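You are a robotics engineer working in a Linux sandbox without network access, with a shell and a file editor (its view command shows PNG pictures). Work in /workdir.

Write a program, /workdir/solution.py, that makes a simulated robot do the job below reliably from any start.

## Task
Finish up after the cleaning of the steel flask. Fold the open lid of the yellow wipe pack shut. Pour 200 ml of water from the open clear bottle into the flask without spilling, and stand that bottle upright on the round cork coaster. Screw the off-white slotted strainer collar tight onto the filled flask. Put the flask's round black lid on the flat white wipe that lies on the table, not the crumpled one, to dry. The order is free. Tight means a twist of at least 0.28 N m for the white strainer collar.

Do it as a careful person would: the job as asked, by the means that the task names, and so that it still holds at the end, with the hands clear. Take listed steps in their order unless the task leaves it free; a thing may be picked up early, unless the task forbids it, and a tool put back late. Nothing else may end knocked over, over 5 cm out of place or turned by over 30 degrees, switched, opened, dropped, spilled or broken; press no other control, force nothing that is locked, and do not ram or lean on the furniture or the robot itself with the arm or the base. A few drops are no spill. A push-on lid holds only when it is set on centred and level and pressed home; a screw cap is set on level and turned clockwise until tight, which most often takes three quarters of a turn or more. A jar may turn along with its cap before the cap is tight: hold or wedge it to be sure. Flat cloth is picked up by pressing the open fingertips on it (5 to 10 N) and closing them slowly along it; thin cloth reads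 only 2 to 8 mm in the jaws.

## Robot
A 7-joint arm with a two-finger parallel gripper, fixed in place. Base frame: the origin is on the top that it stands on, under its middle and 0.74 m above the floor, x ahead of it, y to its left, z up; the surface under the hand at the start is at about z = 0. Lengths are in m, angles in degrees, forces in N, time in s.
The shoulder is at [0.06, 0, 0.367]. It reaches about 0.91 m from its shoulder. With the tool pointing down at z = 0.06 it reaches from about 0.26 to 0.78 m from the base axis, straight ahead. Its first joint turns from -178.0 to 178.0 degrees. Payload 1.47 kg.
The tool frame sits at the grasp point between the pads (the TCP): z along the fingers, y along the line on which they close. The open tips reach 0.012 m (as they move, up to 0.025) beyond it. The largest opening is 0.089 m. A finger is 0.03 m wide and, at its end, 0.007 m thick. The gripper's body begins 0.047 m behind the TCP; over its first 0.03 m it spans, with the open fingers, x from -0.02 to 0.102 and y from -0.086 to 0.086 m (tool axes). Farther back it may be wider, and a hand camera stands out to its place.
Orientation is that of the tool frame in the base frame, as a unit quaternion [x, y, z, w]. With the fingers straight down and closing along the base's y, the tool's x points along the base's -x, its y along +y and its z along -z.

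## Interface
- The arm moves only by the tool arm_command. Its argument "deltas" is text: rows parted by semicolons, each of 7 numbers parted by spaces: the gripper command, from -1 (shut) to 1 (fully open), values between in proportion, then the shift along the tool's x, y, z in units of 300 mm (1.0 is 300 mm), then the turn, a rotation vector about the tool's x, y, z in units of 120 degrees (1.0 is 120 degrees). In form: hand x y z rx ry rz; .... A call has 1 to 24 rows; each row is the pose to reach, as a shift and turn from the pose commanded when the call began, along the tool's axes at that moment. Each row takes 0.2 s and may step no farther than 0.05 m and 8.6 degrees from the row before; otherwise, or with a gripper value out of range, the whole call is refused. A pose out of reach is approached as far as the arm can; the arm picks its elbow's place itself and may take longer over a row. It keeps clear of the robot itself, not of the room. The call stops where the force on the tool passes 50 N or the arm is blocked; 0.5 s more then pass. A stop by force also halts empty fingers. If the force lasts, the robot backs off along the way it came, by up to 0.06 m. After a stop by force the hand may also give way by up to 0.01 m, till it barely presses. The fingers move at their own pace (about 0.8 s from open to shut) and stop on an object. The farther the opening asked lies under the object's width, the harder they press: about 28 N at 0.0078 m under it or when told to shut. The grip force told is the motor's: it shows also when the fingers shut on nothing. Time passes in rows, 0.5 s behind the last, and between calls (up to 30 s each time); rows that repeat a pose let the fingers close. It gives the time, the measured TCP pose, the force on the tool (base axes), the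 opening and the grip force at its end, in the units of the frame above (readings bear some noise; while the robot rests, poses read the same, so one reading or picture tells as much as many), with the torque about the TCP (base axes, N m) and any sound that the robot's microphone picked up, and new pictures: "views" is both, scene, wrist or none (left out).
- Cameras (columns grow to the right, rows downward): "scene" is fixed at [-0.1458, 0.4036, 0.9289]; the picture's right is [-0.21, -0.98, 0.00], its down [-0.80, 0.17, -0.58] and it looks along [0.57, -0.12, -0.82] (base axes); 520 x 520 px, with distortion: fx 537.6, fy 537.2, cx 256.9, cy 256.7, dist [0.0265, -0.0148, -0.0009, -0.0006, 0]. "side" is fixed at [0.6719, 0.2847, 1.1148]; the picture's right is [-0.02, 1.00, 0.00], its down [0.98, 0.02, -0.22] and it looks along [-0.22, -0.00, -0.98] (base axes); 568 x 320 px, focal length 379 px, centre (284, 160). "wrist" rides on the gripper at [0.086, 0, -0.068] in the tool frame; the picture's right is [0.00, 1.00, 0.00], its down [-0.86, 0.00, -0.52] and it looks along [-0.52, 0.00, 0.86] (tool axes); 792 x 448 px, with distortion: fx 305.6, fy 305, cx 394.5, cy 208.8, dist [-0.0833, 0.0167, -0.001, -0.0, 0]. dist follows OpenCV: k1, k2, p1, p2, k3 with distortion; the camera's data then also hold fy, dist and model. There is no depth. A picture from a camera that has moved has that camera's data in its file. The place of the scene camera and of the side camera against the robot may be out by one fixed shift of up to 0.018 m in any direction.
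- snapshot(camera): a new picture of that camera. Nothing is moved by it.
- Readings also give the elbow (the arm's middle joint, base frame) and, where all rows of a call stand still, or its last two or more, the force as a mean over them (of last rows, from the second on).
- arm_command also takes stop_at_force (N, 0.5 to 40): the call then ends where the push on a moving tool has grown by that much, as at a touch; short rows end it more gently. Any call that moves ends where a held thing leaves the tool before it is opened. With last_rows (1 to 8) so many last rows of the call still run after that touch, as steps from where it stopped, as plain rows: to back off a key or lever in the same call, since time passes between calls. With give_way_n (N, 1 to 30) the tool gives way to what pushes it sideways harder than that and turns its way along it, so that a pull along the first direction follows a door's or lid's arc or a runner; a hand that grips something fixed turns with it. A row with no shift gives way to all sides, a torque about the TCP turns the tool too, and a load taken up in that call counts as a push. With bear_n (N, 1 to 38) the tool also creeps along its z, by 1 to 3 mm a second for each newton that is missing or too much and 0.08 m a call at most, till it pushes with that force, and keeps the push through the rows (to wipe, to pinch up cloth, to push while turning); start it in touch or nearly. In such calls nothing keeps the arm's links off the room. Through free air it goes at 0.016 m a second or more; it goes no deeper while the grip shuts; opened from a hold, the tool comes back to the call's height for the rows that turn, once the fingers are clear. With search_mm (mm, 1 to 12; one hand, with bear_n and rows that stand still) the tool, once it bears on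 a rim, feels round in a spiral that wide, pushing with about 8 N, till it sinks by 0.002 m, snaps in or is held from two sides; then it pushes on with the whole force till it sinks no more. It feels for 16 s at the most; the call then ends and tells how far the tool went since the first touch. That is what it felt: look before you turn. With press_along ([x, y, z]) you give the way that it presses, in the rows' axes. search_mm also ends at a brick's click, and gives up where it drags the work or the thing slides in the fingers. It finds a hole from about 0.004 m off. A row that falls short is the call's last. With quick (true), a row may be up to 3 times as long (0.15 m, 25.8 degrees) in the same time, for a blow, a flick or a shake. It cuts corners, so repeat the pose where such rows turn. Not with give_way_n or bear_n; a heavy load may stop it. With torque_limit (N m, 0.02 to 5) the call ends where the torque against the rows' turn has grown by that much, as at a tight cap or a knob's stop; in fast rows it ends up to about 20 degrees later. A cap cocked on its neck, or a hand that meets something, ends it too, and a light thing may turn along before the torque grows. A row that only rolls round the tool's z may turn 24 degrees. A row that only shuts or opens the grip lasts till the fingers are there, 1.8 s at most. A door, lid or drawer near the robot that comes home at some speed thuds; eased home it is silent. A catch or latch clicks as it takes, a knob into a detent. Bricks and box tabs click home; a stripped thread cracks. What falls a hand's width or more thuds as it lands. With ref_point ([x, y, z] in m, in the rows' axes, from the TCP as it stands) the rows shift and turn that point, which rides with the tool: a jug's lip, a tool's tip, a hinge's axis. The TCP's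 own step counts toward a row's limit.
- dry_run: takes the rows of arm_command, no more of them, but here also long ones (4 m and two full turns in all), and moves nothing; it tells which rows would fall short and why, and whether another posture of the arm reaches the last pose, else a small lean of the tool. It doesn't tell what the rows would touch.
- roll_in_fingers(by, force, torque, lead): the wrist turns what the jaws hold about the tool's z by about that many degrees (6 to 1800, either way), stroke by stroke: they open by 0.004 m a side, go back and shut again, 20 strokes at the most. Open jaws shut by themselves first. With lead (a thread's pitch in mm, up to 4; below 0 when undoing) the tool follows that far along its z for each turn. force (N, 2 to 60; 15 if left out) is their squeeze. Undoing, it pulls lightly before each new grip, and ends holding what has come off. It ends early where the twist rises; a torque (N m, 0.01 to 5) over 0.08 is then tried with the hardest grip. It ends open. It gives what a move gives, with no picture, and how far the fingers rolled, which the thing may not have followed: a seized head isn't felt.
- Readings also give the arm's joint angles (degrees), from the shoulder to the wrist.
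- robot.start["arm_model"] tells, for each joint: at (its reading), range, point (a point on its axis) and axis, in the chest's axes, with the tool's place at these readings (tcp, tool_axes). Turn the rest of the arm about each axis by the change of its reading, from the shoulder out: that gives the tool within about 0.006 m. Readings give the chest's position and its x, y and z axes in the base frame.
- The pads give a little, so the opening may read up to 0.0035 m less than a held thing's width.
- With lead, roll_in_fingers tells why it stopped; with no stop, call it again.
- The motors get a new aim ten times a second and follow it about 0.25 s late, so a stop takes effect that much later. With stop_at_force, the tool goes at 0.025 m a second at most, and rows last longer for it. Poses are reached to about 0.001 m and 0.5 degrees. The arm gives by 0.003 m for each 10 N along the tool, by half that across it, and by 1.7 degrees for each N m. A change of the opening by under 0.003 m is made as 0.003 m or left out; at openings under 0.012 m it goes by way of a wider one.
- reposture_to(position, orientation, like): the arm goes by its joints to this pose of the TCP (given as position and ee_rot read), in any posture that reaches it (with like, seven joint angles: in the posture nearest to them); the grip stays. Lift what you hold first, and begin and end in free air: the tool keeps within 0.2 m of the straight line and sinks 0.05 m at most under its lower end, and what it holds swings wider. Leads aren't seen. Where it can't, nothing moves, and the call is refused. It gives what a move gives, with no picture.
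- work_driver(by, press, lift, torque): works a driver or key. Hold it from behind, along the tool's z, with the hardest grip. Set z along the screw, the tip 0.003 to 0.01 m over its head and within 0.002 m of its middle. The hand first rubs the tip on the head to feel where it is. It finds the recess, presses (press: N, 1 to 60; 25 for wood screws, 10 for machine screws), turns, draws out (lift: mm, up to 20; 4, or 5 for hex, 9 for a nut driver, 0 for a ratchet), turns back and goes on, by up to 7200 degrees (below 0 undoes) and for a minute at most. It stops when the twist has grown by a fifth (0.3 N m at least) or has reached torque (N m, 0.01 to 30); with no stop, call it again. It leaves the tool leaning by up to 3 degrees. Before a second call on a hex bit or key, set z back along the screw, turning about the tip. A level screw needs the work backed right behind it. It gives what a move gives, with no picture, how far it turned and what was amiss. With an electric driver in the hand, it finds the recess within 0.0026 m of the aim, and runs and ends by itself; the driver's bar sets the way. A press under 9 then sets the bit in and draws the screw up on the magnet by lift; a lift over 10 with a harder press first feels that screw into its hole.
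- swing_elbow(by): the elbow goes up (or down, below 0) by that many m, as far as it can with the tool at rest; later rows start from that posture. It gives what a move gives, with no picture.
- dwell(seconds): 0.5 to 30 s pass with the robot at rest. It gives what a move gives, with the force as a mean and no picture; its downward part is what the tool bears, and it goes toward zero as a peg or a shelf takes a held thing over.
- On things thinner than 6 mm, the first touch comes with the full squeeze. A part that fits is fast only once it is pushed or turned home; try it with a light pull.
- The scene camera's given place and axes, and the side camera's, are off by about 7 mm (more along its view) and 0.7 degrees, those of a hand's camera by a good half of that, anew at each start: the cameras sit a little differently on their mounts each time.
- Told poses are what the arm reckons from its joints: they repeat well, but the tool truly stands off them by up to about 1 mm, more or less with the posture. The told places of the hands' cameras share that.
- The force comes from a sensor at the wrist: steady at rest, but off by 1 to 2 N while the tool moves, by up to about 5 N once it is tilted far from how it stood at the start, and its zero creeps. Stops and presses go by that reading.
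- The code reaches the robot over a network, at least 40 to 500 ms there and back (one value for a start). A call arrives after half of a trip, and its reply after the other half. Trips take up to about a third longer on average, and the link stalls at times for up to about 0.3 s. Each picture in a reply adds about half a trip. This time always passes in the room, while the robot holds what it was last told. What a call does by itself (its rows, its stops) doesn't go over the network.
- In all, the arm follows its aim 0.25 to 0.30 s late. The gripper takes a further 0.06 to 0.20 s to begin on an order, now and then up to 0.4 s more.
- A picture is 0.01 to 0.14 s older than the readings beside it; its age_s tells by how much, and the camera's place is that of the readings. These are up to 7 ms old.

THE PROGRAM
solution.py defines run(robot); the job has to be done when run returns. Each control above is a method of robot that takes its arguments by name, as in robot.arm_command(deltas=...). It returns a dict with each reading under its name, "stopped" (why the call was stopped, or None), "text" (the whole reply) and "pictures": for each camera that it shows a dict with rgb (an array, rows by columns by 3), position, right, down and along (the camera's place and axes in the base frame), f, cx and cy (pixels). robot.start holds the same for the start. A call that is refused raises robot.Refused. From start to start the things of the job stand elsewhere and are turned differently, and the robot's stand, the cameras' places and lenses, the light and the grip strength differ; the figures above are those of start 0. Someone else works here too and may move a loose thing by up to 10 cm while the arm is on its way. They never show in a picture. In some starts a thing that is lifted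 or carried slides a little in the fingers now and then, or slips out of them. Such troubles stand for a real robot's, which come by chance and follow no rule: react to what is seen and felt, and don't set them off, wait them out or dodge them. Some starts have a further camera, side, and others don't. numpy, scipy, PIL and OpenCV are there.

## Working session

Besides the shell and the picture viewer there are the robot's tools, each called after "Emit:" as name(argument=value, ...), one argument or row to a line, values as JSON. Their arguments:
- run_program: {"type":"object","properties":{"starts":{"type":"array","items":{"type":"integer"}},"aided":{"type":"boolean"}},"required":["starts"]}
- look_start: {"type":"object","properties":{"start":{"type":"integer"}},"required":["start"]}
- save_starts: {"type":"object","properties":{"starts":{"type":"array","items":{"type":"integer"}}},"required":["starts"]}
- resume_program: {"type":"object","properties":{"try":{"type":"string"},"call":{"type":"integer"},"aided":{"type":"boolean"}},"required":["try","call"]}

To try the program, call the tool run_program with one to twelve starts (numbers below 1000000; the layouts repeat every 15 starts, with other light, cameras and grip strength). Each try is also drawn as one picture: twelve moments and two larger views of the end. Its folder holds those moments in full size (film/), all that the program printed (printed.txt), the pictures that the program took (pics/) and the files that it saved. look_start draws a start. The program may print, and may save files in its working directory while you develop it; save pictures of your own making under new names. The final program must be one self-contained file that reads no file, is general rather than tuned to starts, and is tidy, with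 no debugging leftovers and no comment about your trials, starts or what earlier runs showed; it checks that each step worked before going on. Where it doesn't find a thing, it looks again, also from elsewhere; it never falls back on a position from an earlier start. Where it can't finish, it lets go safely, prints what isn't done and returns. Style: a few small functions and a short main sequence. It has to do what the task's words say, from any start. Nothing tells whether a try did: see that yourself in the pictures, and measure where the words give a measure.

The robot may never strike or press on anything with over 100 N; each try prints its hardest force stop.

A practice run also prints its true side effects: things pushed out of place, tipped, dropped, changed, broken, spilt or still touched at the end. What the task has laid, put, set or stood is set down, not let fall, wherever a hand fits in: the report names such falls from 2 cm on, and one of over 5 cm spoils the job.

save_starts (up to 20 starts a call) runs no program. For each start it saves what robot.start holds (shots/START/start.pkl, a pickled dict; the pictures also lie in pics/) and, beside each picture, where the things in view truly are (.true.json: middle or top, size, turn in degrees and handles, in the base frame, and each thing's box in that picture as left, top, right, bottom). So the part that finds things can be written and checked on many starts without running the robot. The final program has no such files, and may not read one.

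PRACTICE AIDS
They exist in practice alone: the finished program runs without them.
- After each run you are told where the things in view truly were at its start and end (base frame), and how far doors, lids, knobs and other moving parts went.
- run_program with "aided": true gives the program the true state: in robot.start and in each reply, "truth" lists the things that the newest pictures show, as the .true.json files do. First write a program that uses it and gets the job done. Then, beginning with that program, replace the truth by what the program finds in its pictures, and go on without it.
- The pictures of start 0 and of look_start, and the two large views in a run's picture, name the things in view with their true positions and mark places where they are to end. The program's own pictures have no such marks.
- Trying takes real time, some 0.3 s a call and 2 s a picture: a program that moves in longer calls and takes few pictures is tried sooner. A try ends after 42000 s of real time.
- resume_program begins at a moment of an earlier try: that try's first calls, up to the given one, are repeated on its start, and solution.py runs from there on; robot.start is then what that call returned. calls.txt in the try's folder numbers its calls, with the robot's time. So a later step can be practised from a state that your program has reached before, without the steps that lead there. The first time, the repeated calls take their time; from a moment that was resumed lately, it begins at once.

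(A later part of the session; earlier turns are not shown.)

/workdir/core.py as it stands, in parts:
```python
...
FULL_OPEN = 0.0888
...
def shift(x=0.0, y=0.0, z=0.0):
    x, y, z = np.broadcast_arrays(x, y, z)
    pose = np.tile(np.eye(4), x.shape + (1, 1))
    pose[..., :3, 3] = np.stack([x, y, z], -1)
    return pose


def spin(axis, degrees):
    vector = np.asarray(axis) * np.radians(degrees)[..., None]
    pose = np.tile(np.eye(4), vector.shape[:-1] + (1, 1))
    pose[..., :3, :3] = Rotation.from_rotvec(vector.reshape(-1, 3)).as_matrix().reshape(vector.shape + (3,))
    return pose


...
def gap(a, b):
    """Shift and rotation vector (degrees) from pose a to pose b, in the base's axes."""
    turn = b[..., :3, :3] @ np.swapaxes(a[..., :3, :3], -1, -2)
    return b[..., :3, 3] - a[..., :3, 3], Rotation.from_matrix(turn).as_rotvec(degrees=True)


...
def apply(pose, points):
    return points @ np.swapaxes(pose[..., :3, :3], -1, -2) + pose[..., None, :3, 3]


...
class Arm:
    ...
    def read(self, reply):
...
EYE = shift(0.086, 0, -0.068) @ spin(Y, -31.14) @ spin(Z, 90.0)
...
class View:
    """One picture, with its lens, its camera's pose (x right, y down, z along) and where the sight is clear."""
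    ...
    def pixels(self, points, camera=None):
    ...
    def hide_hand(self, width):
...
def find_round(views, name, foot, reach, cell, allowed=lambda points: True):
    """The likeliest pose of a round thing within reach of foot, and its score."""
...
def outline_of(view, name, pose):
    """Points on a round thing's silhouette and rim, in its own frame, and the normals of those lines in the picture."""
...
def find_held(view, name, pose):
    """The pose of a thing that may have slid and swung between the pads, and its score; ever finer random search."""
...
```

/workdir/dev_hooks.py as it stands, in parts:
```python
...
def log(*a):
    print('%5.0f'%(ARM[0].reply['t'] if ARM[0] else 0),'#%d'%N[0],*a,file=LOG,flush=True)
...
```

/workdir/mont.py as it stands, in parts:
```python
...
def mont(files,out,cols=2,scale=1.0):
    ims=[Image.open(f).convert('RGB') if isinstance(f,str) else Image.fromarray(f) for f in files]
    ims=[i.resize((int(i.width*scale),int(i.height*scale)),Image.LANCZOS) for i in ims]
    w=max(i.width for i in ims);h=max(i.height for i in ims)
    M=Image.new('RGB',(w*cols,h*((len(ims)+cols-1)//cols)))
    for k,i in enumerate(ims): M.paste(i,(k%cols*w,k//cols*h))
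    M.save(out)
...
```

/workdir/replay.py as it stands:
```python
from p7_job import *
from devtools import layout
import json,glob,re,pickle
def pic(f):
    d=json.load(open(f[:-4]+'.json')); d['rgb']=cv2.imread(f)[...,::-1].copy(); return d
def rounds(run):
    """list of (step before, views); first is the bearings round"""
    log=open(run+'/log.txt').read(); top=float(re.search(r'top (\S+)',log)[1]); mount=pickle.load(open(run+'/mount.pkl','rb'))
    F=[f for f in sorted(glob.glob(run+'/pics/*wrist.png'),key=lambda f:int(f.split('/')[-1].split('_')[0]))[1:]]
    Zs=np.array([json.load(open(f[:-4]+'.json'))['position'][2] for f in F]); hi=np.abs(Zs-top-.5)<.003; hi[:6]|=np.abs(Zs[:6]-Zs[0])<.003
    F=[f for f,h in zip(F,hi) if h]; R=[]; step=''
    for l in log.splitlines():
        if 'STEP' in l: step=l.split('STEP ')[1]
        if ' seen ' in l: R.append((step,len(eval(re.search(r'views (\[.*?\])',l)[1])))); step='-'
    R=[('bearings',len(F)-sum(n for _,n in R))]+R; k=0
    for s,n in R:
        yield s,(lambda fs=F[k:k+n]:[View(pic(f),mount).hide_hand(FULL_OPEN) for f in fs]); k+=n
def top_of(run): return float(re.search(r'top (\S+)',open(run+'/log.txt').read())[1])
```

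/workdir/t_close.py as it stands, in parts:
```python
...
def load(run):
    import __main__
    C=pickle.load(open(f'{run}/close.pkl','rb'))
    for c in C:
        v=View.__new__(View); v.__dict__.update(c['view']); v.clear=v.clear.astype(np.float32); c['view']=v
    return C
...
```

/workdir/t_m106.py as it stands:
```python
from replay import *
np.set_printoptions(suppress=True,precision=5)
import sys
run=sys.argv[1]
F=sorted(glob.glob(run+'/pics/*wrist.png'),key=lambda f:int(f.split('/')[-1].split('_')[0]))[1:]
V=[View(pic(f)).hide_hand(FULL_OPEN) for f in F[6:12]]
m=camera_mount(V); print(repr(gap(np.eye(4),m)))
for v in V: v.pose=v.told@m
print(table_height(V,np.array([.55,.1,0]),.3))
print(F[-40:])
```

View /workdir/v/106c.png

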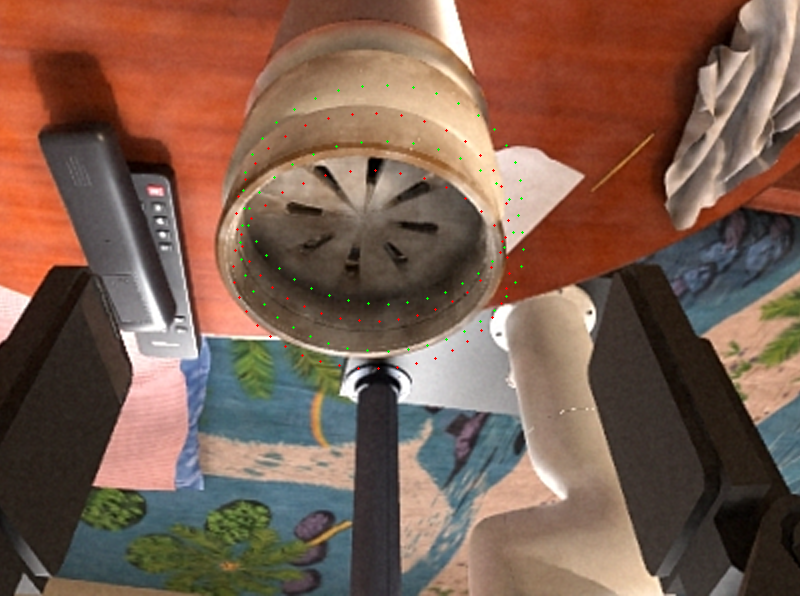

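```bash
cd /workdir && for s in 109 107 104; do echo == $s; awk 'NR>1{d=$2-p; if($4=="dwell" && d>4) print "long dwell", $1,$2,d} {p=$2}' runs/032_start$s/calls.txt; done; head -3 runs/032_start109/calls.txt; grep -hE "WEIGHT|TIP|pour end|slide bottle" runs/031_start{90,91,92,93}/log.txt | cut -c1-150
```

```text
== 109
long dwell 243 459.3 5.9
== 107
long dwell 382 624.6 5.6
== 104
long dwell 245 431.2 5.7
1 1.1 s swing_elbow
2 3.4 s reposture_to
3 5.6 s reposture_to
  416 #222 WEIGHT 291.4
  416 #222 TIP from 291.4 to 89.4 tilt 95.33 twist 74
  437 #230   slide bottle foot [ 2.9 -0.2 -3.6] top [ 2.2 -0.2 -3.6] swing -0.2 score 0.47 tilt 44.89
  448 #235   slide bottle foot [ 0.3  0.1 -0.4] top [ 0.   0.1 -0.4] swing -0.1 score 0.44 tilt 78.25
  452 #238   slide bottle foot [-0.2 -0.1  0.2] top [ 0.  -0.1  0.2] swing 0.1 score 0.43 tilt 78.61
  465 #242   slide bottle foot [0.9 0.3 0. ] top [-0.2  0.3  0. ] swing -0.3 score 0.41 tilt 93.94
  475 #244   pour end: tilt by hold 95.43 T [-0.18  0.06  0.34] F [ 3.04 -0.61  0.36]
  499 #253   slide bottle foot [-1.  -0.6  0.5] top [ 0.3 -0.6  0.5] swing 0.4 score 0.42 tilt 0.18
  626 #332 WEIGHT 82.3
  319 #222 WEIGHT 311.8
  319 #222 TIP from 311.8 to 109.8 tilt 93.56 twist -74
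  337 #230   slide bottle foot [-1.7 -0.  -0.1] top [ 1.4 -0.  -0.1] swing 1.0 score 0.44 tilt 45.28
  346 #235   slide bottle foot [0.1 0.1 0.2] top [-0.5  0.1  0.2] swing -0.2 score 0.44 tilt 77.17
  349 #238   slide bottle foot [-0.5 -0.5  0.1] top [-0.5 -0.5  0.1] swing -0.0 score 0.42 tilt 76.88
  360 #242   slide bottle foot [ 0.1  0.1 -0.5] top [ 0.4  0.1 -0.5] swing 0.1 score 0.42 tilt 92.06
  368 #244   pour end: tilt by hold 93.96 T [0.05 0.01 0.12] F [-1.05  0.17 -0.75]
  389 #253   slide bottle foot [0.8 1.1 0.4] top [0.3 1.1 0.4] swing -0.2 score 0.38 tilt 0.23
  487 #332 WEIGHT 114.0
  319 #214 WEIGHT 305.0
  319 #214 TIP from 305.0 to 103.0 tilt 94.09 twist -74
  338 #222   slide bottle foot [ 0.7  0.2 -0.7] top [ 1.6  0.2 -0.7] swing 0.3 score 0.46 tilt 45.22
  348 #227   slide bottle foot [ 0.  -0.6 -0.1] top [-0.3 -0.6 -0.1] swing -0.1 score 0.44 tilt 77.56
  351 #230   slide bottle foot [ 0.   0.3 -7.4] top [-3.7  0.3 -7.5] swing -1.2 score 0.46 tilt 77.24
  363 #234   slide bottle foot [-0.2 -0.1 -0.2] top [-0.1 -0.1 -0.2] swing 0.0 score 0.48 tilt 92.07
  371 #236   pour end: tilt by hold 94.34 T [-0.01 -0.01  0.02] F [-0.03  0.04 -1.08]
  392 #245   slide bottle foot [1.8 0.9 7.6] top [7.3 0.9 7.5] swing 1.7 score 0.38 tilt 0.72
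  495 #324 WEIGHT 104.0
  352 #224 WEIGHT 306.9
  352 #224 TIP from 306.9 to 104.9 tilt 93.93 twist 77
  371 #232   slide bottle foot [ 1.7 -0.5 -2.9] top [ 5.1 -0.5 -3. ] swing 1.1 score 0.40 tilt 45.01
  380 #237   slide bottle foot [-0.   0.7  0.1] top [0.1 0.7 0.1] swing 0.0 score 0.38 tilt 77.36
  383 #240   slide bottle foot [-0.1  0.1  0.6] top [-0.2  0.1  0.6] swing -0.0 score 0.38 tilt 77.61
  395 #244   slide bottle foot [ 0.  -0.  -0.2] top [-0.1 -0.  -0.2] swing -0.1 score 0.37 tilt 92.01
  404 #246   pour end: tilt by hold 94.02 T [-0.47 -0.09  0.48] F [2.84 1.93 1.59]
  426 #255   slide bottle foot [ 1.  -0.6  0.3] top [-0.2 -0.6  0.2] swing -0.4 score 0.39 tilt 0.50
  531 #334 WEIGHT 97.6
```

```bash
cd /workdir && python3 t_m106.py runs/032_start109 | head -2; ls runs/032_start109/pics | grep -E '^(1[2-9]|2[0-9])[0-9]_wrist.png' | tr '\n' ' '; sed -n 222,256p runs/032_start109/calls.txt | tr '\n' ';'; cat mont.py
```

```text
(array([0.0004 , 0.00166, 0.00009]), array([-0.14376,  0.40028,  0.33059]))
0.0005000000000001128
142_wrist.png 146_wrist.png 154_wrist.png 160_wrist.png 166_wrist.png 170_wrist.png 176_wrist.png 267_wrist.png 272_wrist.png 276_wrist.png 280_wrist.png 292_wrist.png 222 404.2 s arm_command;223 405.7 s arm_command;224 410.6 s arm_command;225 414.8 s arm_command;226 418.3 s arm_command;227 421.8 s arm_command;228 423.1 s dwell;229 423.5 s snapshot;230 427.6 s arm_command;231 430.3 s arm_command;232 432.2 s arm_command;233 433.6 s dwell;234 434.0 s snapshot;235 436.5 s arm_command;236 437.9 s dwell;237 438.2 s snapshot;238 443.9 s arm_command;239 448.8 s arm_command;240 450.2 s dwell;241 450.5 s snapshot;242 453.4 s arm_command;243 459.3 s dwell;244 461.8 s arm_command;245 464.1 s arm_command;246 466.8 s arm_command;247 469.9 s arm_command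;248 473.5 s arm_command;249 477.0 s arm_command;250 481.1 s arm_command;251 482.5 s dwell;252 482.8 s snapshot;253 488.6 s arm_command;254 491.2 s arm_command;255 493.1 s arm_command;256 494.4 s arm_command;import sys, numpy as np
from PIL import Image
def mont(files,out,cols=2,scale=1.0):
    ims=[Image.open(f).convert('RGB') if isinstance(f,str) else Image.fromarray(f) for f in files]
    ims=[i.resize((int(i.width*scale),int(i.height*scale)),Image.LANCZOS) for i in ims]
    w=max(i.width for i in ims);h=max(i.height for i in ims)
    M=Image.new('RGB',(w*cols,h*((len(ims)+cols-1)//cols)))
    for k,i in enumerate(ims): M.paste(i,(k%cols*w,k//cols*h))
    M.save(out)
if __name__=='__main__':
    mont(sys.argv[4:],sys.argv[1],int(sys.argv[2]),float(sys.argv[3]))
```

```bash
cd /workdir && cat > t_109.py <<'E'
from replay import *
import mont
np.set_printoptions(suppress=True,precision=4)
run='runs/032_start109/pics/'
m=shift(0.0004 , 0.00166, 0.00009)@spin(np.array([-0.14376,  0.40028,  0.33059]),1.0)
ims=[]; hold=None
v0=View(pic(run+'176_wrist.png'),m); T0=v0.told@np.linalg.inv(EYE); goal=T0@shift(z=.06)
foot=goal@shift(z=.006); f=shift(*foot[:2,3],0.0005); print(foot[:3,3])
p,s=find_round([v0.hide_hand(FULL_OPEN)],'bottle',f,.008,.0008); print(p[:3,3],s)
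heading=np.degrees(np.arctan2(goal[1,2],goal[0,2])); hold=np.linalg.inv(goal)@f@spin(Z,heading)
for n in (267,272,276,280,292):
    v=View(pic(run+'%d_wrist.png'%n),m); T=v.told@np.linalg.inv(EYE)
    r,s=find_held(v,'bottle',T@hold); mv,t=gap(np.eye(4),np.linalg.inv(T@hold)@r)
    print(n,'tilt before %.1f after %.1f'%(np.degrees(np.arccos((T@hold)[2,2])),np.degrees(np.arccos(r[2,2]))),mv*1e3,t,s); hold=np.linalg.inv(T)@r
    im=v.rgb.copy(); pts,_=outline_of(v,'bottle',r)
    for x,y in v.pixels(apply(r,pts)): cv2.circle(im,(int(x+.5),int(y+.5)),1,(0,255,0),-1)
    ims.append(im)
mont.mont([v0.rgb]+ims,'v/109.png',2,.9)
E
python3 t_109.py
```

```text
[0.5277 0.0807 0.0988]
[0.5264 0.0814 0.0005] 0.3293787290433905
267 tilt before 45.3 after 45.4 [-1.1271 -0.1107 -0.1167] [0.     0.4944 0.    ] 0.410363611735728
272 tilt before 76.8 after 76.8 [ 0.142  -0.0054 -0.0055] [-0.     -0.0757  0.    ] 0.3977562592261012
276 tilt before 76.8 after 76.8 [-0.  0.  0.] [ 0. -0.  0.] 0.3899743854999542
280 tilt before 92.0 after 92.0 [-0.  0.  0.] [-0. -0.  0.] 0.3654102683067322
292 tilt before 0.4 after 0.7 [-0.3204  0.0732  0.8215] [0.     0.3124 0.    ] 0.42998222570830524
```

View /workdir/v/109.png

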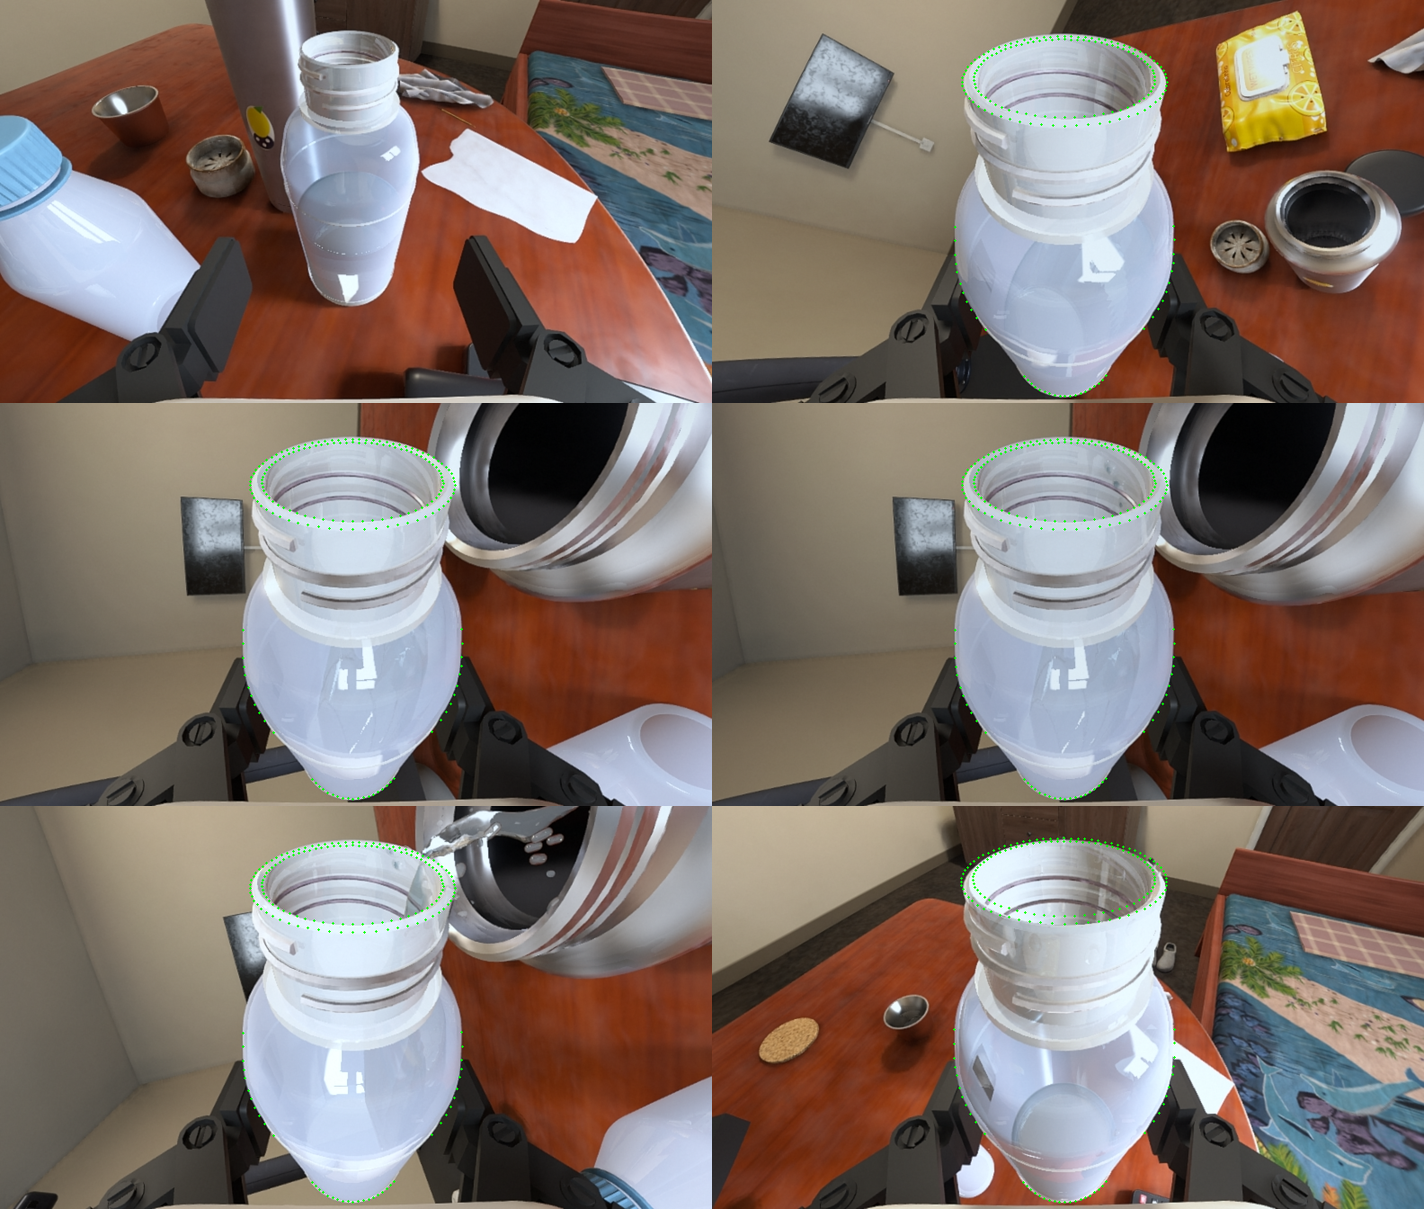

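```bash
cd /workdir && cat t_close.py | head -20; cat > t_109b.py <<'E'
from replay import *
import mont,t_close
np.set_printoptions(suppress=True,precision=4)
def crop(v,r,label):
    im=v.rgb.copy(); a=np.linspace(0,2*np.pi,60)
    c=v.pixels(apply(r,np.array([[0,0,.02]])))[0]; x0,y0=int(c[0]-70),int(c[1]-90)
    im=np.pad(im,((0,100),(0,0),(0,0)))[y0:y0+140,x0:x0+140]; im=cv2.resize(im,None,fx=3,fy=3,interpolation=cv2.INTER_CUBIC)
    lo,hi=np.percentile(im[60:300,130:290],(1,99)); im=np.clip((im-lo)/(hi-lo)*255,0,255).astype(np.uint8)
    for h in (.01,.02,.03,.04):
        x,y=(v.pixels(apply(r,np.array([[.0325,0,h]])))[0]-(x0,y0))*3
        cv2.line(im,(int(x-20),int(y)),(int(x),int(y)),(255,0,0),1); cv2.putText(im,'%d'%(h*1e3),(int(x-45),int(y+4)),0,.4,(255,0,0))
    cv2.putText(im,label,(5,20),0,.6,(0,255,0),2); return im
ims=[]
for s in (90,93,92,91,94,95,96):
    run='runs/031_start%d'%s; W=re.findall(r'WEIGHT (\S+)',open(run+'/log.txt').read())
    c=[c for c in t_close.load(run) if c['kind']=='slide' and c['name']=='bottle'][4]
    r,_=find_held(c['view'],'bottle',c['pose']); ims.append(crop(c['view'],r,'%d: %s'%(s,W[1])))
run='runs/032_start109/pics/'
m=shift(0.0004 , 0.00166, 0.00009)@spin(np.array([-0.14376,  0.40028,  0.33059]),1.0)
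v0=View(pic(run+'176_wrist.png'),m); T0=v0.told@np.linalg.inv(EYE); goal=T0@shift(z=.06)
foot=goal@shift(z=.006); f=shift(*foot[:2,3],0.0005)
heading=np.degrees(np.arctan2(goal[1,2],goal[0,2])); hold=np.linalg.inv(goal)@f@spin(Z,heading)
v=View(pic(run+'292_wrist.png'),m); T=v.told@np.linalg.inv(EYE); r,s=find_held(v,'bottle',T@hold); ims.append(crop(v,r,'109'))
mont.mont(ims,'v/109b.png',4,.9)
E
python3 t_109b.py
```

```text
import pickle,sys
from p6_moves import *
def load(run):
    import __main__
    C=pickle.load(open(f'{run}/close.pkl','rb'))
    for c in C:
        v=View.__new__(View); v.__dict__.update(c['view']); v.clear=v.clear.astype(np.float32); c['view']=v
    return C
def draw(c,pose=None):
    v=c['view']; img=v.rgb.copy(); img[v.clear==0]//=2; pose=c['pose'] if pose is None else pose
    for h,rs in CIRCLES.get(c['name'],{}).items():
        for r in rs:
            a=np.linspace(0,6.28,40); P=apply(pose,np.stack([r*np.cos(a),r*np.sin(a),0*a+h],1))
            for p in v.pixels(P): cv2.circle(img,tuple(np.int32(p.round()).tolist()),1,(0,255,0),-1)
    return img[...,::-1]
if __name__=='__main__':
    C=load(sys.argv[1]); 
    if len(sys.argv)==2: print([(i,c['kind'][0],c['name']) for i,c in enumerate(C)])
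    else:
        I=[draw(C[int(i)]) for i in sys.argv[2:]]; I+=[0*I[0]]*(len(I)%2)
```

View /workdir/v/109b.png

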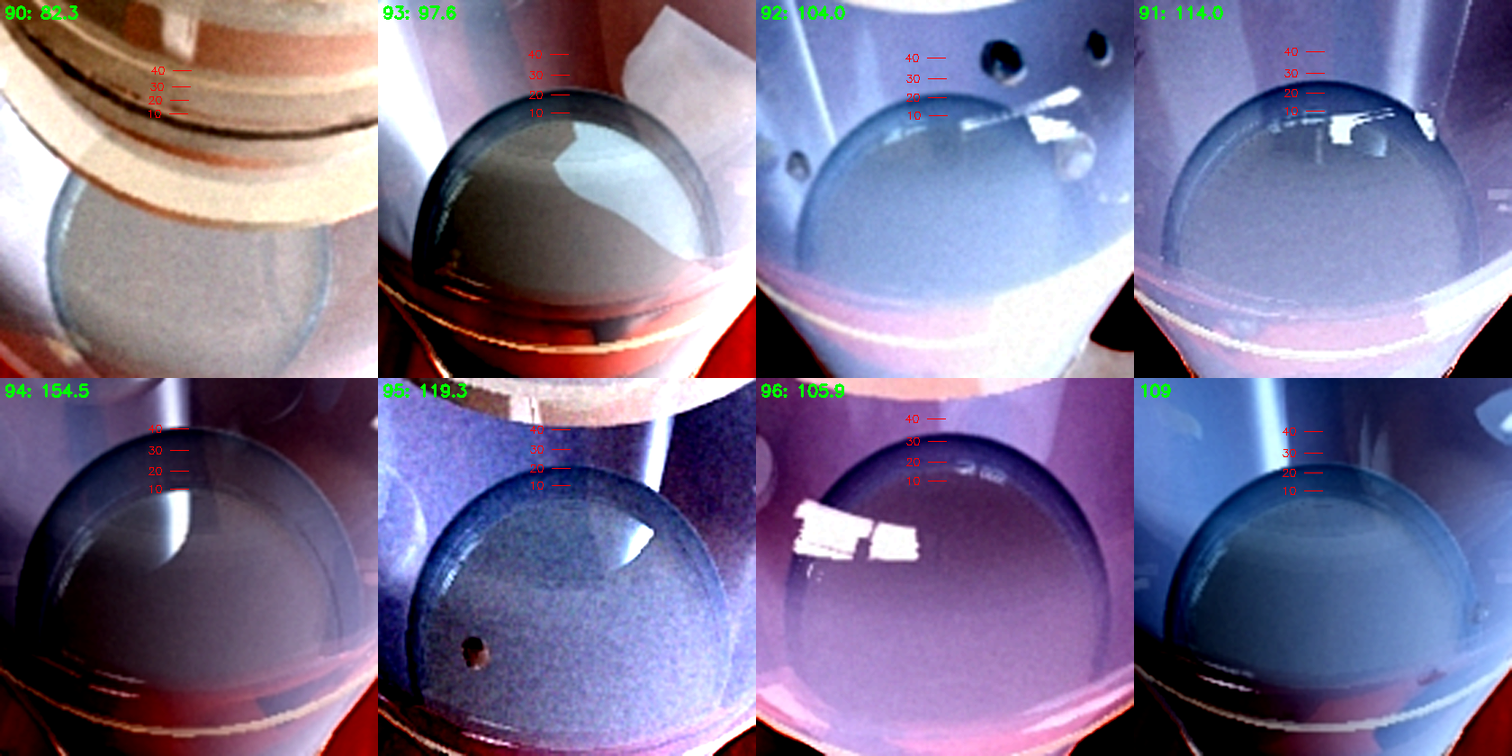

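```bash
cd /workdir && grep -H -E "SHORT|TROUBLE" runs/03[01]_*/log.txt | cut -c1-330 | head -30; python3 - <<'E'
import re
for s in (104,107):
    L=[l.split() for l in open(f'/workdir/runs/032_start{s}/calls.txt')]
    out='';p=0
    for l in L:
        out+={'arm_command':'a','dwell':'d','snapshot':'S','reposture_to':'r','swing_elbow':'e'}[l[3]]
    for i in range(0,len(out),100): print(s,i+1,out[i:i+100])
E
```

```text
runs/030_start68/log.txt:  721 #378 TROUBLE the thing slipped out of the fingers ['bottle_to_coaster:1223', 'carry:1102', 'go:387']
runs/030_start68/log.txt:  774 #410 TROUBLE found no clear way ['bottle_to_coaster:1223', 'carry:1092', 'cheapest:325']
runs/030_start68/log.txt:  837 #442 TROUBLE found no clear way ['bottle_to_coaster:1223', 'carry:1092', 'cheapest:325']
runs/030_start68/log.txt:  899 #474 TROUBLE found no clear way ['bottle_to_coaster:1223', 'carry:1092', 'cheapest:325']
runs/030_start68/log.txt:  962 #506 TROUBLE found no clear way ['bottle_to_coaster:1223', 'carry:1092', 'cheapest:325']
runs/030_start68/log.txt: 1128 #586 TROUBLE found no clear way ['seat_collar:1257', 'fetched_flask:1236', 'carry:1092', 'cheapest:325']
runs/030_start68/log.txt: 1191 #618 TROUBLE found no clear way ['seat_collar:1257', 'fetched_flask:1236', 'carry:1092', 'cheapest:325']
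runs/030_start68/log.txt: 1257 #650 TROUBLE found no clear way ['seat_collar:1257', 'fetched_flask:1236', 'carry:1092', 'cheapest:325']
runs/030_start68/log.txt: 1320 #682 TROUBLE found no clear way ['seat_collar:1257', 'fetched_flask:1236', 'carry:1092', 'cheapest:325']
runs/030_start68/log.txt: 1383 #714 TROUBLE found no clear way ['seat_collar:1257', 'fetched_flask:1236', 'carry:1092', 'cheapest:325']
runs/030_start68/log.txt: 1446 #746 TROUBLE found no clear way ['screw_collar:1292', 'fetched_flask:1236', 'carry:1092', 'cheapest:325']
runs/030_start68/log.txt: 1502 #776 TROUBLE found no clear way ['screw_collar:1292', 'fetched_flask:1236', 'carry:1092', 'cheapest:325']
runs/030_start68/log.txt: 1565 #808 TROUBLE found no clear way ['screw_collar:1292', 'fetched_flask:1236', 'carry:1092', 'cheapest:325']
runs/030_start68/log.txt: 1631 #840 TROUBLE found no clear way ['screw_collar:1292', 'fetched_flask:1236', 'carry:1092', 'cheapest:325']
runs/030_start68/log.txt: 1692 #872 TROUBLE found no clear way ['screw_collar:1292', 'fetched_flask:1236', 'carry:1092', 'cheapest:325']
runs/030_start87/log.txt:  163 #112   reply None None F [2.6 1.9 8.1] w 0.0 SHORT , 0.1889, 0.34] out of reach, approached as far as the arm can: row 1 (row 1: the arm is stretched; short by 0.004 m and 0.0 degrees) joints allow a turn about the tool's z of: [150.0, -210.0] chest position: [-0.0003, 0.0001, 0.367] chest axes: [[
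runs/030_start89/log.txt:  151 #101   reply None None F [0.  0.3 0.3] w 0.0 SHORT 1, 0.175, 0.35] out of reach, approached as far as the arm can: row 2 (row 2: the arm is stretched; short by 0.003 m and 0.0 degrees) joints allow a turn about the tool's z of: [150.0, -210.0] chest position: [-0.0, 0.0001, 0.3671] chest axes: [[1.
runs/030_start89/log.txt:  161 #107   reply None None F [0.5 0.9 2.4] w 0.0 SHORT 0.1751, 0.3398] out of reach, approached as far as the arm can: row 2 (row 2: the arm is stretched; short by 0.003 m and 0.0 degrees) joints allow a turn about the tool's z of: [150.0, -210.0] chest position: [-0.0, 0.0001, 0.3671] chest axes: [[1.
runs/031_start68/log.txt:  715 #373 TROUBLE the thing slipped out of the fingers ['bottle_to_coaster:1226', 'carry:1099', 'g:1364', 'take:1058', 'go:1408', 'go:387']
runs/031_start68/log.txt: 1449 #725 TROUBLE the closed flask is not where it was ['return_flask:1244', 'carry:1098', 'reach_for:1047', 'confirm:1379', 'confirm:1028']
runs/031_start93/log.txt:  182 #108   reply None None F [-0.2 -0.4  1.2] w 0.0 SHORT 0.1872, 0.3551] out of reach, approached as far as the arm can: row 2 (row 2: the arm is stretched; short by 0.003 m and 0.0 degrees) joints allow a turn about the tool's z of: [200.0, -160.0] chest position: [-0.0, 0.0002, 0.367] chest axes: [[
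104 1 errrradSrradSradSrradSrrrradSradSrrrradSrradSrradSradSrrrradSradSrradSrradSrradSradSrraadSaaaaaaaaad
104 101 aaaaaaaaaaaaarradSradSrradSrradSrradSradSrraadSaadadadaaadadadadadadaaaadadadaaadadadadadadaaaadadad
104 201 aaadadadadadadaaaadadadaaaaaadSaaadSadSaadSadaaaaaaadSaaaaadadadaaadadadadadadaaaadadadaaadadadadada
104 301 daaaadadadaaadadadadadadaaaadadadaaarrrradSradSrrrradSrradSrradSradSrrraadSaaaaaaaaaaaaaaaradSradSrr
104 401 rradSrradSrradSradSrrrraadSaaaaaaaaaaaaaaadaarradSradSrrrradSrradSrradSradSraadSaaaaaadSaaaaaaaarrra
104 501 dSradSrrrradSrradSrradSradSrraadSaadaaaaaaaaaaaaaaaaaaaaaaaadaaaaaaaaaaaaaadaaaaaaaaaaaaaaaaaaaaaaar
104 601 radSradSrradSrradSrradSradS
107 1 eradSrradSrrradSrradSrrradSradSradSrrradSrradSradSrrradSradSradSrradSrradSradSrraadSaaaaaaaaadaaaaaa
107 101 aaaaarradSradSradSrradSrradSradSrrraadSaadadadaaadadadadadadaaaadadadaaadadadadadadaaaadadadaaadadad
107 201 adadadaaaadadadaaaaaadSaaadSadSaadSadaaaaaaaaaaaaarrradSradSradSrradSrradSradSrrraadSaadadadaaadadad
107 301 adadadaaaadadadaaadadadadadadaaaadadadaaadadadadadadaaaadadadaaaaaadSaaadSadSadSadaaaaaaadSaaaaadada
107 401 daaadadadadadadaaaadadadaaadadadadadadaaaadadadaaadadadadadadaaaadadadaaarradSradSradSrrradSrradSrad
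107 501 SrrraadSaaaaaadaaaaaaarrrradSradSradSrradSrradSradSrrraadSaaaaaaaaaaaaaarradSradSradSrradSrradSradSr
107 601 rrraadSaaaaaaaaaaaaaaaradSradSradSrradSrradSradSraadSaaaaaaaadSaaaaaaaarradSradSradSrradSrradSradSrr
107 701 aadSaadaaaaaaaaaaaaaaaaaaaaadaaaaaaaaaaaaaaaaaaaaaadaaaaaaaaaaaaaaaaaaaaaaarradSradSradSrradSrradSra
107 801 dS
```

```bash
cd /workdir && echo 107 pour; sed -n 216,252p runs/032_start107/calls.txt | awk '{printf "%s %s(%.1f); ",$1,substr($4,1,3),$2-p; p=$2}'; echo; echo 107 coaster;  sed -n 500,524p runs/032_start107/calls.txt | awk '{printf "%s %s(%.1f); ",$1,substr($4,1,3),$2-p; p=$2}'; echo; echo 104; sed -n 420,452p runs/032_start104/calls.txt | awk '{printf "%s %s(%.1f); ",$1,substr($4,1,3),$2-p; p=$2}'; echo; ls runs/032_start107/pics | grep wrist.png | sort -n | tr '\n' ' ' | sed 's/_wrist.png//g'
```

```text
107 pour
216 arm(337.4); 217 arm(1.3); 218 arm(5.0); 219 arm(3.3); 220 arm(3.3); 221 arm(3.3); 222 dwe(1.1); 223 sna(0.2); 224 arm(3.7); 225 arm(2.7); 226 arm(1.1); 227 dwe(1.2); 228 sna(0.2); 229 arm(2.0); 230 dwe(1.1); 231 sna(0.2); 232 arm(5.7); 233 arm(2.7); 234 dwe(1.4); 235 sna(0.2); 236 arm(3.1); 237 dwe(1.7); 238 arm(1.3); 239 arm(2.2); 240 arm(1.0); 241 arm(1.1); 242 arm(2.7); 243 arm(5.1); 244 arm(3.3); 245 arm(3.4); 246 arm(6.3); 247 arm(9.9); 248 arm(2.4); 249 arm(2.1); 250 arm(2.7); 251 rep(2.5); 252 rep(2.4); 
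107 coaster
500 dwe(789.8); 501 sna(0.2); 502 rep(32.1); 503 rep(2.3); 504 rep(4.5); 505 arm(2.7); 506 arm(1.5); 507 dwe(1.2); 508 sna(0.1); 509 arm(3.4); 510 arm(1.8); 511 arm(1.3); 512 arm(3.9); 513 arm(3.8); 514 arm(2.1); 515 dwe(1.7); 516 arm(8.6); 517 arm(7.6); 518 arm(2.5); 519 arm(1.8); 520 arm(2.6); 521 arm(2.2); 522 arm(1.8); 523 rep(2.4); 524 rep(1.8); 
104
420 rep(754.3); 421 rep(2.1); 422 rep(2.1); 423 rep(2.0); 424 arm(3.0); 425 arm(1.6); 426 dwe(1.2); 427 sna(0.3); 428 arm(3.4); 429 arm(1.8); 430 arm(1.4); 431 arm(1.3); 432 arm(3.2); 433 arm(3.2); 434 arm(3.2); 435 arm(3.3); 436 arm(1.2); 437 arm(1.2); 438 arm(2.7); 439 arm(1.8); 440 arm(1.6); 441 arm(1.6); 442 arm(1.3); 443 dwe(1.7); 444 arm(1.4); 445 arm(3.0); 446 rep(2.5); 447 rep(2.3); 448 arm(1.2); 449 dwe(1.2); 450 sna(0.3); 451 rep(1.9); 452 arm(1.2); 
000 006 017 024 030 038 043 048 056 062 066 074 079 083 089 095 100 107 138 142 147 152 158 162 171 262 267 271 275 299 303 307 312 318 322 330 418 423 426 429 441 531 535 540 546 551 555 563 585 589 593 598 603 608 615 635 639 643 648 654 658 666 686 690 694 699 704 708 714 724 737 741 745 751 756 760 766 844 848 852 857 862 866 
```

View /workdir/runs/032_start107/film.png

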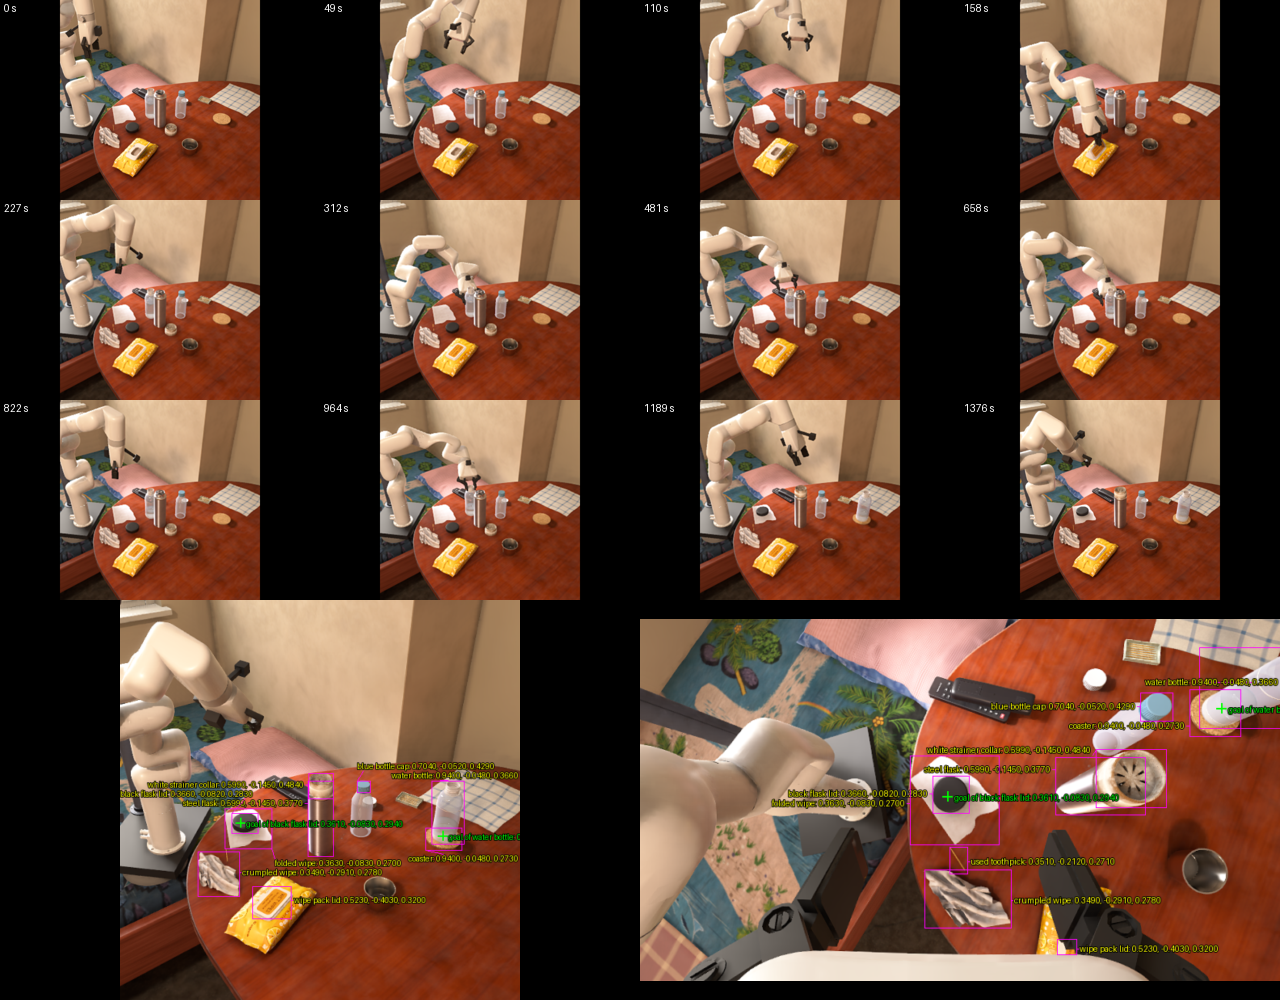

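```bash
cd /workdir && diff <(sed -n '1,/^import sys,time/p' runs/031_start90/solution.py) old/v032/solution.py | cut -c1-170 | head -150
```

```text
0a1,6
> """Finish up after the cleaning of the steel flask.
> 
> The hand's camera surveys the table before each step. Moves are chosen from many random candidates that are checked
> against a model of the arm and of what stands on the table. The water is dosed by the bottle's weight and tilt, and
> the collar is turned by the palm, whose push keeps the flask from turning along.
> """
169c175,178
<     """The table top, the poses of the things on it (a thing's frame is under its middle), and the job's state."""
---
>     """The table top, the poses of the things on it (a thing's frame is under its middle), and the job's state.
> 
>     Maps of the table tell the distance to low clutter, to the table's rim and to the edge of the room for the arm.
>     """
200c209,211
<         return name in self.at if name == "closed flask" else not (name in ("flask", "collar") and "closed flask" in self.seen)
---
>         if name == "closed flask":
>             return name in self.at
>         return name not in ("flask", "collar") or "closed flask" not in self.seen
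205a217
>         """Upright cylinders (x, y, radius, top) that cover all that stands, but for the things in skip."""
225c237,238
<         return np.hypot(self.lookup(self.to_clutter, points), np.maximum(points[..., 2] - self.top - self.clutter_height, 0))
---
>         above = np.maximum(points[..., 2] - self.top - self.clutter_height, 0)
>         return np.hypot(self.lookup(self.to_clutter, points), above)
228c241
<         """The least free space round the arm's balls."""
---
>         """The least free space round the balls; the upper arm may be near the column, the fingers near the top."""
233,234c246,247
<         free = np.minimum.reduce([each.min(-1), self.over_clutter(centres), height, self.lookup(self.to_edge, centres)]) - radii
<         return free.min(1)
---
>         free = [each.min(-1), self.over_clutter(centres), height, self.lookup(self.to_edge, centres)]
>         return (np.minimum.reduce(free) - radii).min(1)
301c314,315
<                 free = np.minimum(free, self.world.room_for_load(apply(pose @ self["hold"], skin(load)), (*skip, load, onto)))
---
>                 surface = apply(pose @ self["hold"], skin(load))
>                 free = np.minimum(free, self.world.room_for_load(surface, (*skip, load, onto)))
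307,308c321,323
<         near_limit = np.minimum(self["q"] - self.model.limits[:, 0], self.model.limits[:, 1] - self["q"]).min(1)
<         self["cost"] = self["cost"] + 2.0 * np.maximum(0, 1 - self["tightest"] / 0.035) ** 2 + np.maximum(0, 0.25 - near_limit)
---
>         to_limit = np.minimum(self["q"] - self.model.limits[:, 0], self.model.limits[:, 1] - self["q"]).min(1)
>         cramped = np.maximum(0, 1 - self["tightest"] / 0.035)
>         self["cost"] = self["cost"] + 2.0 * cramped ** 2 + np.maximum(0, 0.25 - to_limit)
379c394,395
<         return all(self.follow([between(start, goal, (leg + share) / legs) for share in ease], **options) for leg in range(legs))
---
>         return all(self.follow([between(start, goal, (leg + share) / legs) for share in ease], **options)
>                    for leg in range(legs))
423a440
> # The hand's camera in the tool frame.
426,427c443,446
< FINGER_EDGES = np.array([[(0.015, 0.0526, -0.011), (0.015, 0.0526, -0.026)], [(0.015, 0.0482, 0.0098), (0.015, 0.0518, 0.0098)],
<                          [(-0.007, 0.0444, 0.0104), (0.009, 0.0444, 0.0104)], [(-0.0148, 0.0444, -0.021), (-0.0148, 0.0444, 0.003)]])
---
> FINGER_EDGES = np.array([[(0.015, 0.0526, -0.011), (0.015, 0.0526, -0.026)],
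>                          [(0.015, 0.0482, 0.0098), (0.015, 0.0518, 0.0098)],
>                          [(-0.007, 0.0444, 0.0104), (0.009, 0.0444, 0.0104)],
>                          [(-0.0148, 0.0444, -0.021), (-0.0148, 0.0444, 0.003)]])
434a454
>         axes = np.transpose([picture[axis] for axis in ("right", "down", "along")])
436c456
<         self.told[:3, :3] = Rotation.from_matrix(np.transpose([picture[axis] for axis in ("right", "down", "along")])).as_matrix()
---
>         self.told[:3, :3] = Rotation.from_matrix(axes).as_matrix()
473c493,494
<                 corners = [(x, side * (width / 2 + y), z) for out, z in pair for x in (-0.019, 0.019) for y in (-0.004, out)]
---
>                 corners = [(x, side * (width / 2 + y), z)
>                            for out, z in pair for x in (-0.019, 0.019) for y in (-0.004, out)]
478a500,503
> def blurred(image, sigma):
>     return cv2.GaussianBlur(image, (0, 0), sigma)
> 
> 
529c554,555
<     a, b = np.einsum("nij,nj->ni", first[:, :3, :3], pairs[:, 2:5]), np.einsum("nij,nj->ni", second[:, :3, :3], pairs[:, 5:])
---
>     a = np.einsum("nij,nj->ni", first[:, :3, :3], pairs[:, 2:5])
>     b = np.einsum("nij,nj->ni", second[:, :3, :3], pairs[:, 5:])
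541c567
<     grey = cv2.GaussianBlur(np.mean([np.sqrt(view.rgb.max(2), dtype=np.float32) for view in views], 0), (0, 0), 0.8)
---
>     grey = blurred(np.mean([np.sqrt(view.rgb.max(2), dtype=np.float32) for view in views], 0), 0.8)
547c573,574
<     rough = views[0].pixels(points + np.mgrid[-12:12:0.8, -12:12:0.8, -14:14].reshape(3, -1, 1).T.swapaxes(0, 1) / 1000, EYE)
---
>     offsets = np.mgrid[-12:12:0.8, -12:12:0.8, -14:14].reshape(3, -1).T / 1000
>     rough = views[0].pixels(points + offsets[:, None], EYE)
556c583,585
<     mount_of = lambda x: shift(*x[:3] * 0.004) @ spin(x[3:], 0.4)
---
> 
>     def mount_of(x):
>         return shift(*x[:3] * 0.004) @ spin(x[3:], 0.4)
566c595
<     """The height of the plane in which the views agree best on the table's grain and on flat things' outlines."""
---
>     """The height of the plane in which the views agree best on the table's grain."""
571c600
<             table = cv2.GaussianBlur(np.float32(is_table(colours)), (0, 0), 1.2)
---
>             table = blurred(np.float32(is_table(colours)), 1.2)
573c602
<             grains.append(np.tanh(30 * (cv2.GaussianBlur(grey, (0, 0), 0.8) - cv2.GaussianBlur(grey, (0, 0), 3))) * seen * table)
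---
>             grains.append(np.tanh(30 * (blurred(grey, 0.8) - blurred(grey, 3))) * seen * table)
598,599c627,628
<     "bottle": ((0.179, 0.016), (0.179, 0.018), (0.141, 0.0298), (0.135, 0.0316), (0.128, 0.0336), (0.121, 0.0347), (0.11, 0.0347),
<                (0.012, 0.034), (0.004, 0.033), (0.0, 0.0315)),
---
>     "bottle": ((0.179, 0.016), (0.179, 0.018), (0.141, 0.0298), (0.135, 0.0316), (0.128, 0.0336), (0.121, 0.0347),
>                (0.11, 0.0347), (0.012, 0.034), (0.004, 0.033), (0.0, 0.0315)),
608a638
> # The scores at which an outline is believed: anywhere on the table, and where it was expected.
610c640
< # How far a held thing may well have moved: outward, across the pads, upward, and in degrees about the line between them.
---
> # How far a held thing may well move: outward, across the pads, upward, and in degrees about the line between them.
620c650
<         smooth = cv2.GaussianBlur(np.sqrt(colour, dtype=np.float32), (0, 0), blur)
---
>         smooth = blurred(np.sqrt(colour, dtype=np.float32), blur)
654c684
<             colours, count = (cv2.GaussianBlur(part, (0, 0), 0.4 * radii[0] / cell) for part in layer[1:])
---
>             colours, count = (blurred(part, 0.4 * radii[0] / cell) for part in layer[1:])
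683c713,714
<         pixels, smooth = view.pixels(apply(posed(slides), points)), cv2.GaussianBlur(np.sqrt(view.rgb, dtype=np.float32), (0, 0), blur)
---
>         pixels = view.pixels(apply(posed(slides), points))
>         smooth = blurred(np.sqrt(view.rgb, dtype=np.float32), blur)
699c730,731
<         score = (outline_score(body, cell, [0.008], (0.0525, 0.0985), turn) + outline_score(plate, cell, [0.012], (0.017, 0.0375), turn)
---
>         score = (outline_score(body, cell, [0.008], (0.0525, 0.0985), turn)
>                  + outline_score(plate, cell, [0.012], (0.017, 0.0375), turn)
732c764
<     yellow = cv2.GaussianBlur(share_seen(views, world.cells(0.03), is_yellow) * (world.to_rim > 0), (0, 0), 14)
---
>     yellow = blurred(share_seen(views, world.cells(0.03), is_yellow) * (world.to_rim > 0), 14)
734c766,767
<     pack, score = find_pack(views, find_pack(views, near, 0.09, np.arange(0, 180, 3.0))[0], 0.006, np.arange(-2, 2.1, 0.5))
---
>     rough, _ = find_pack(views, near, 0.09, np.arange(0, 180, 3.0))
```

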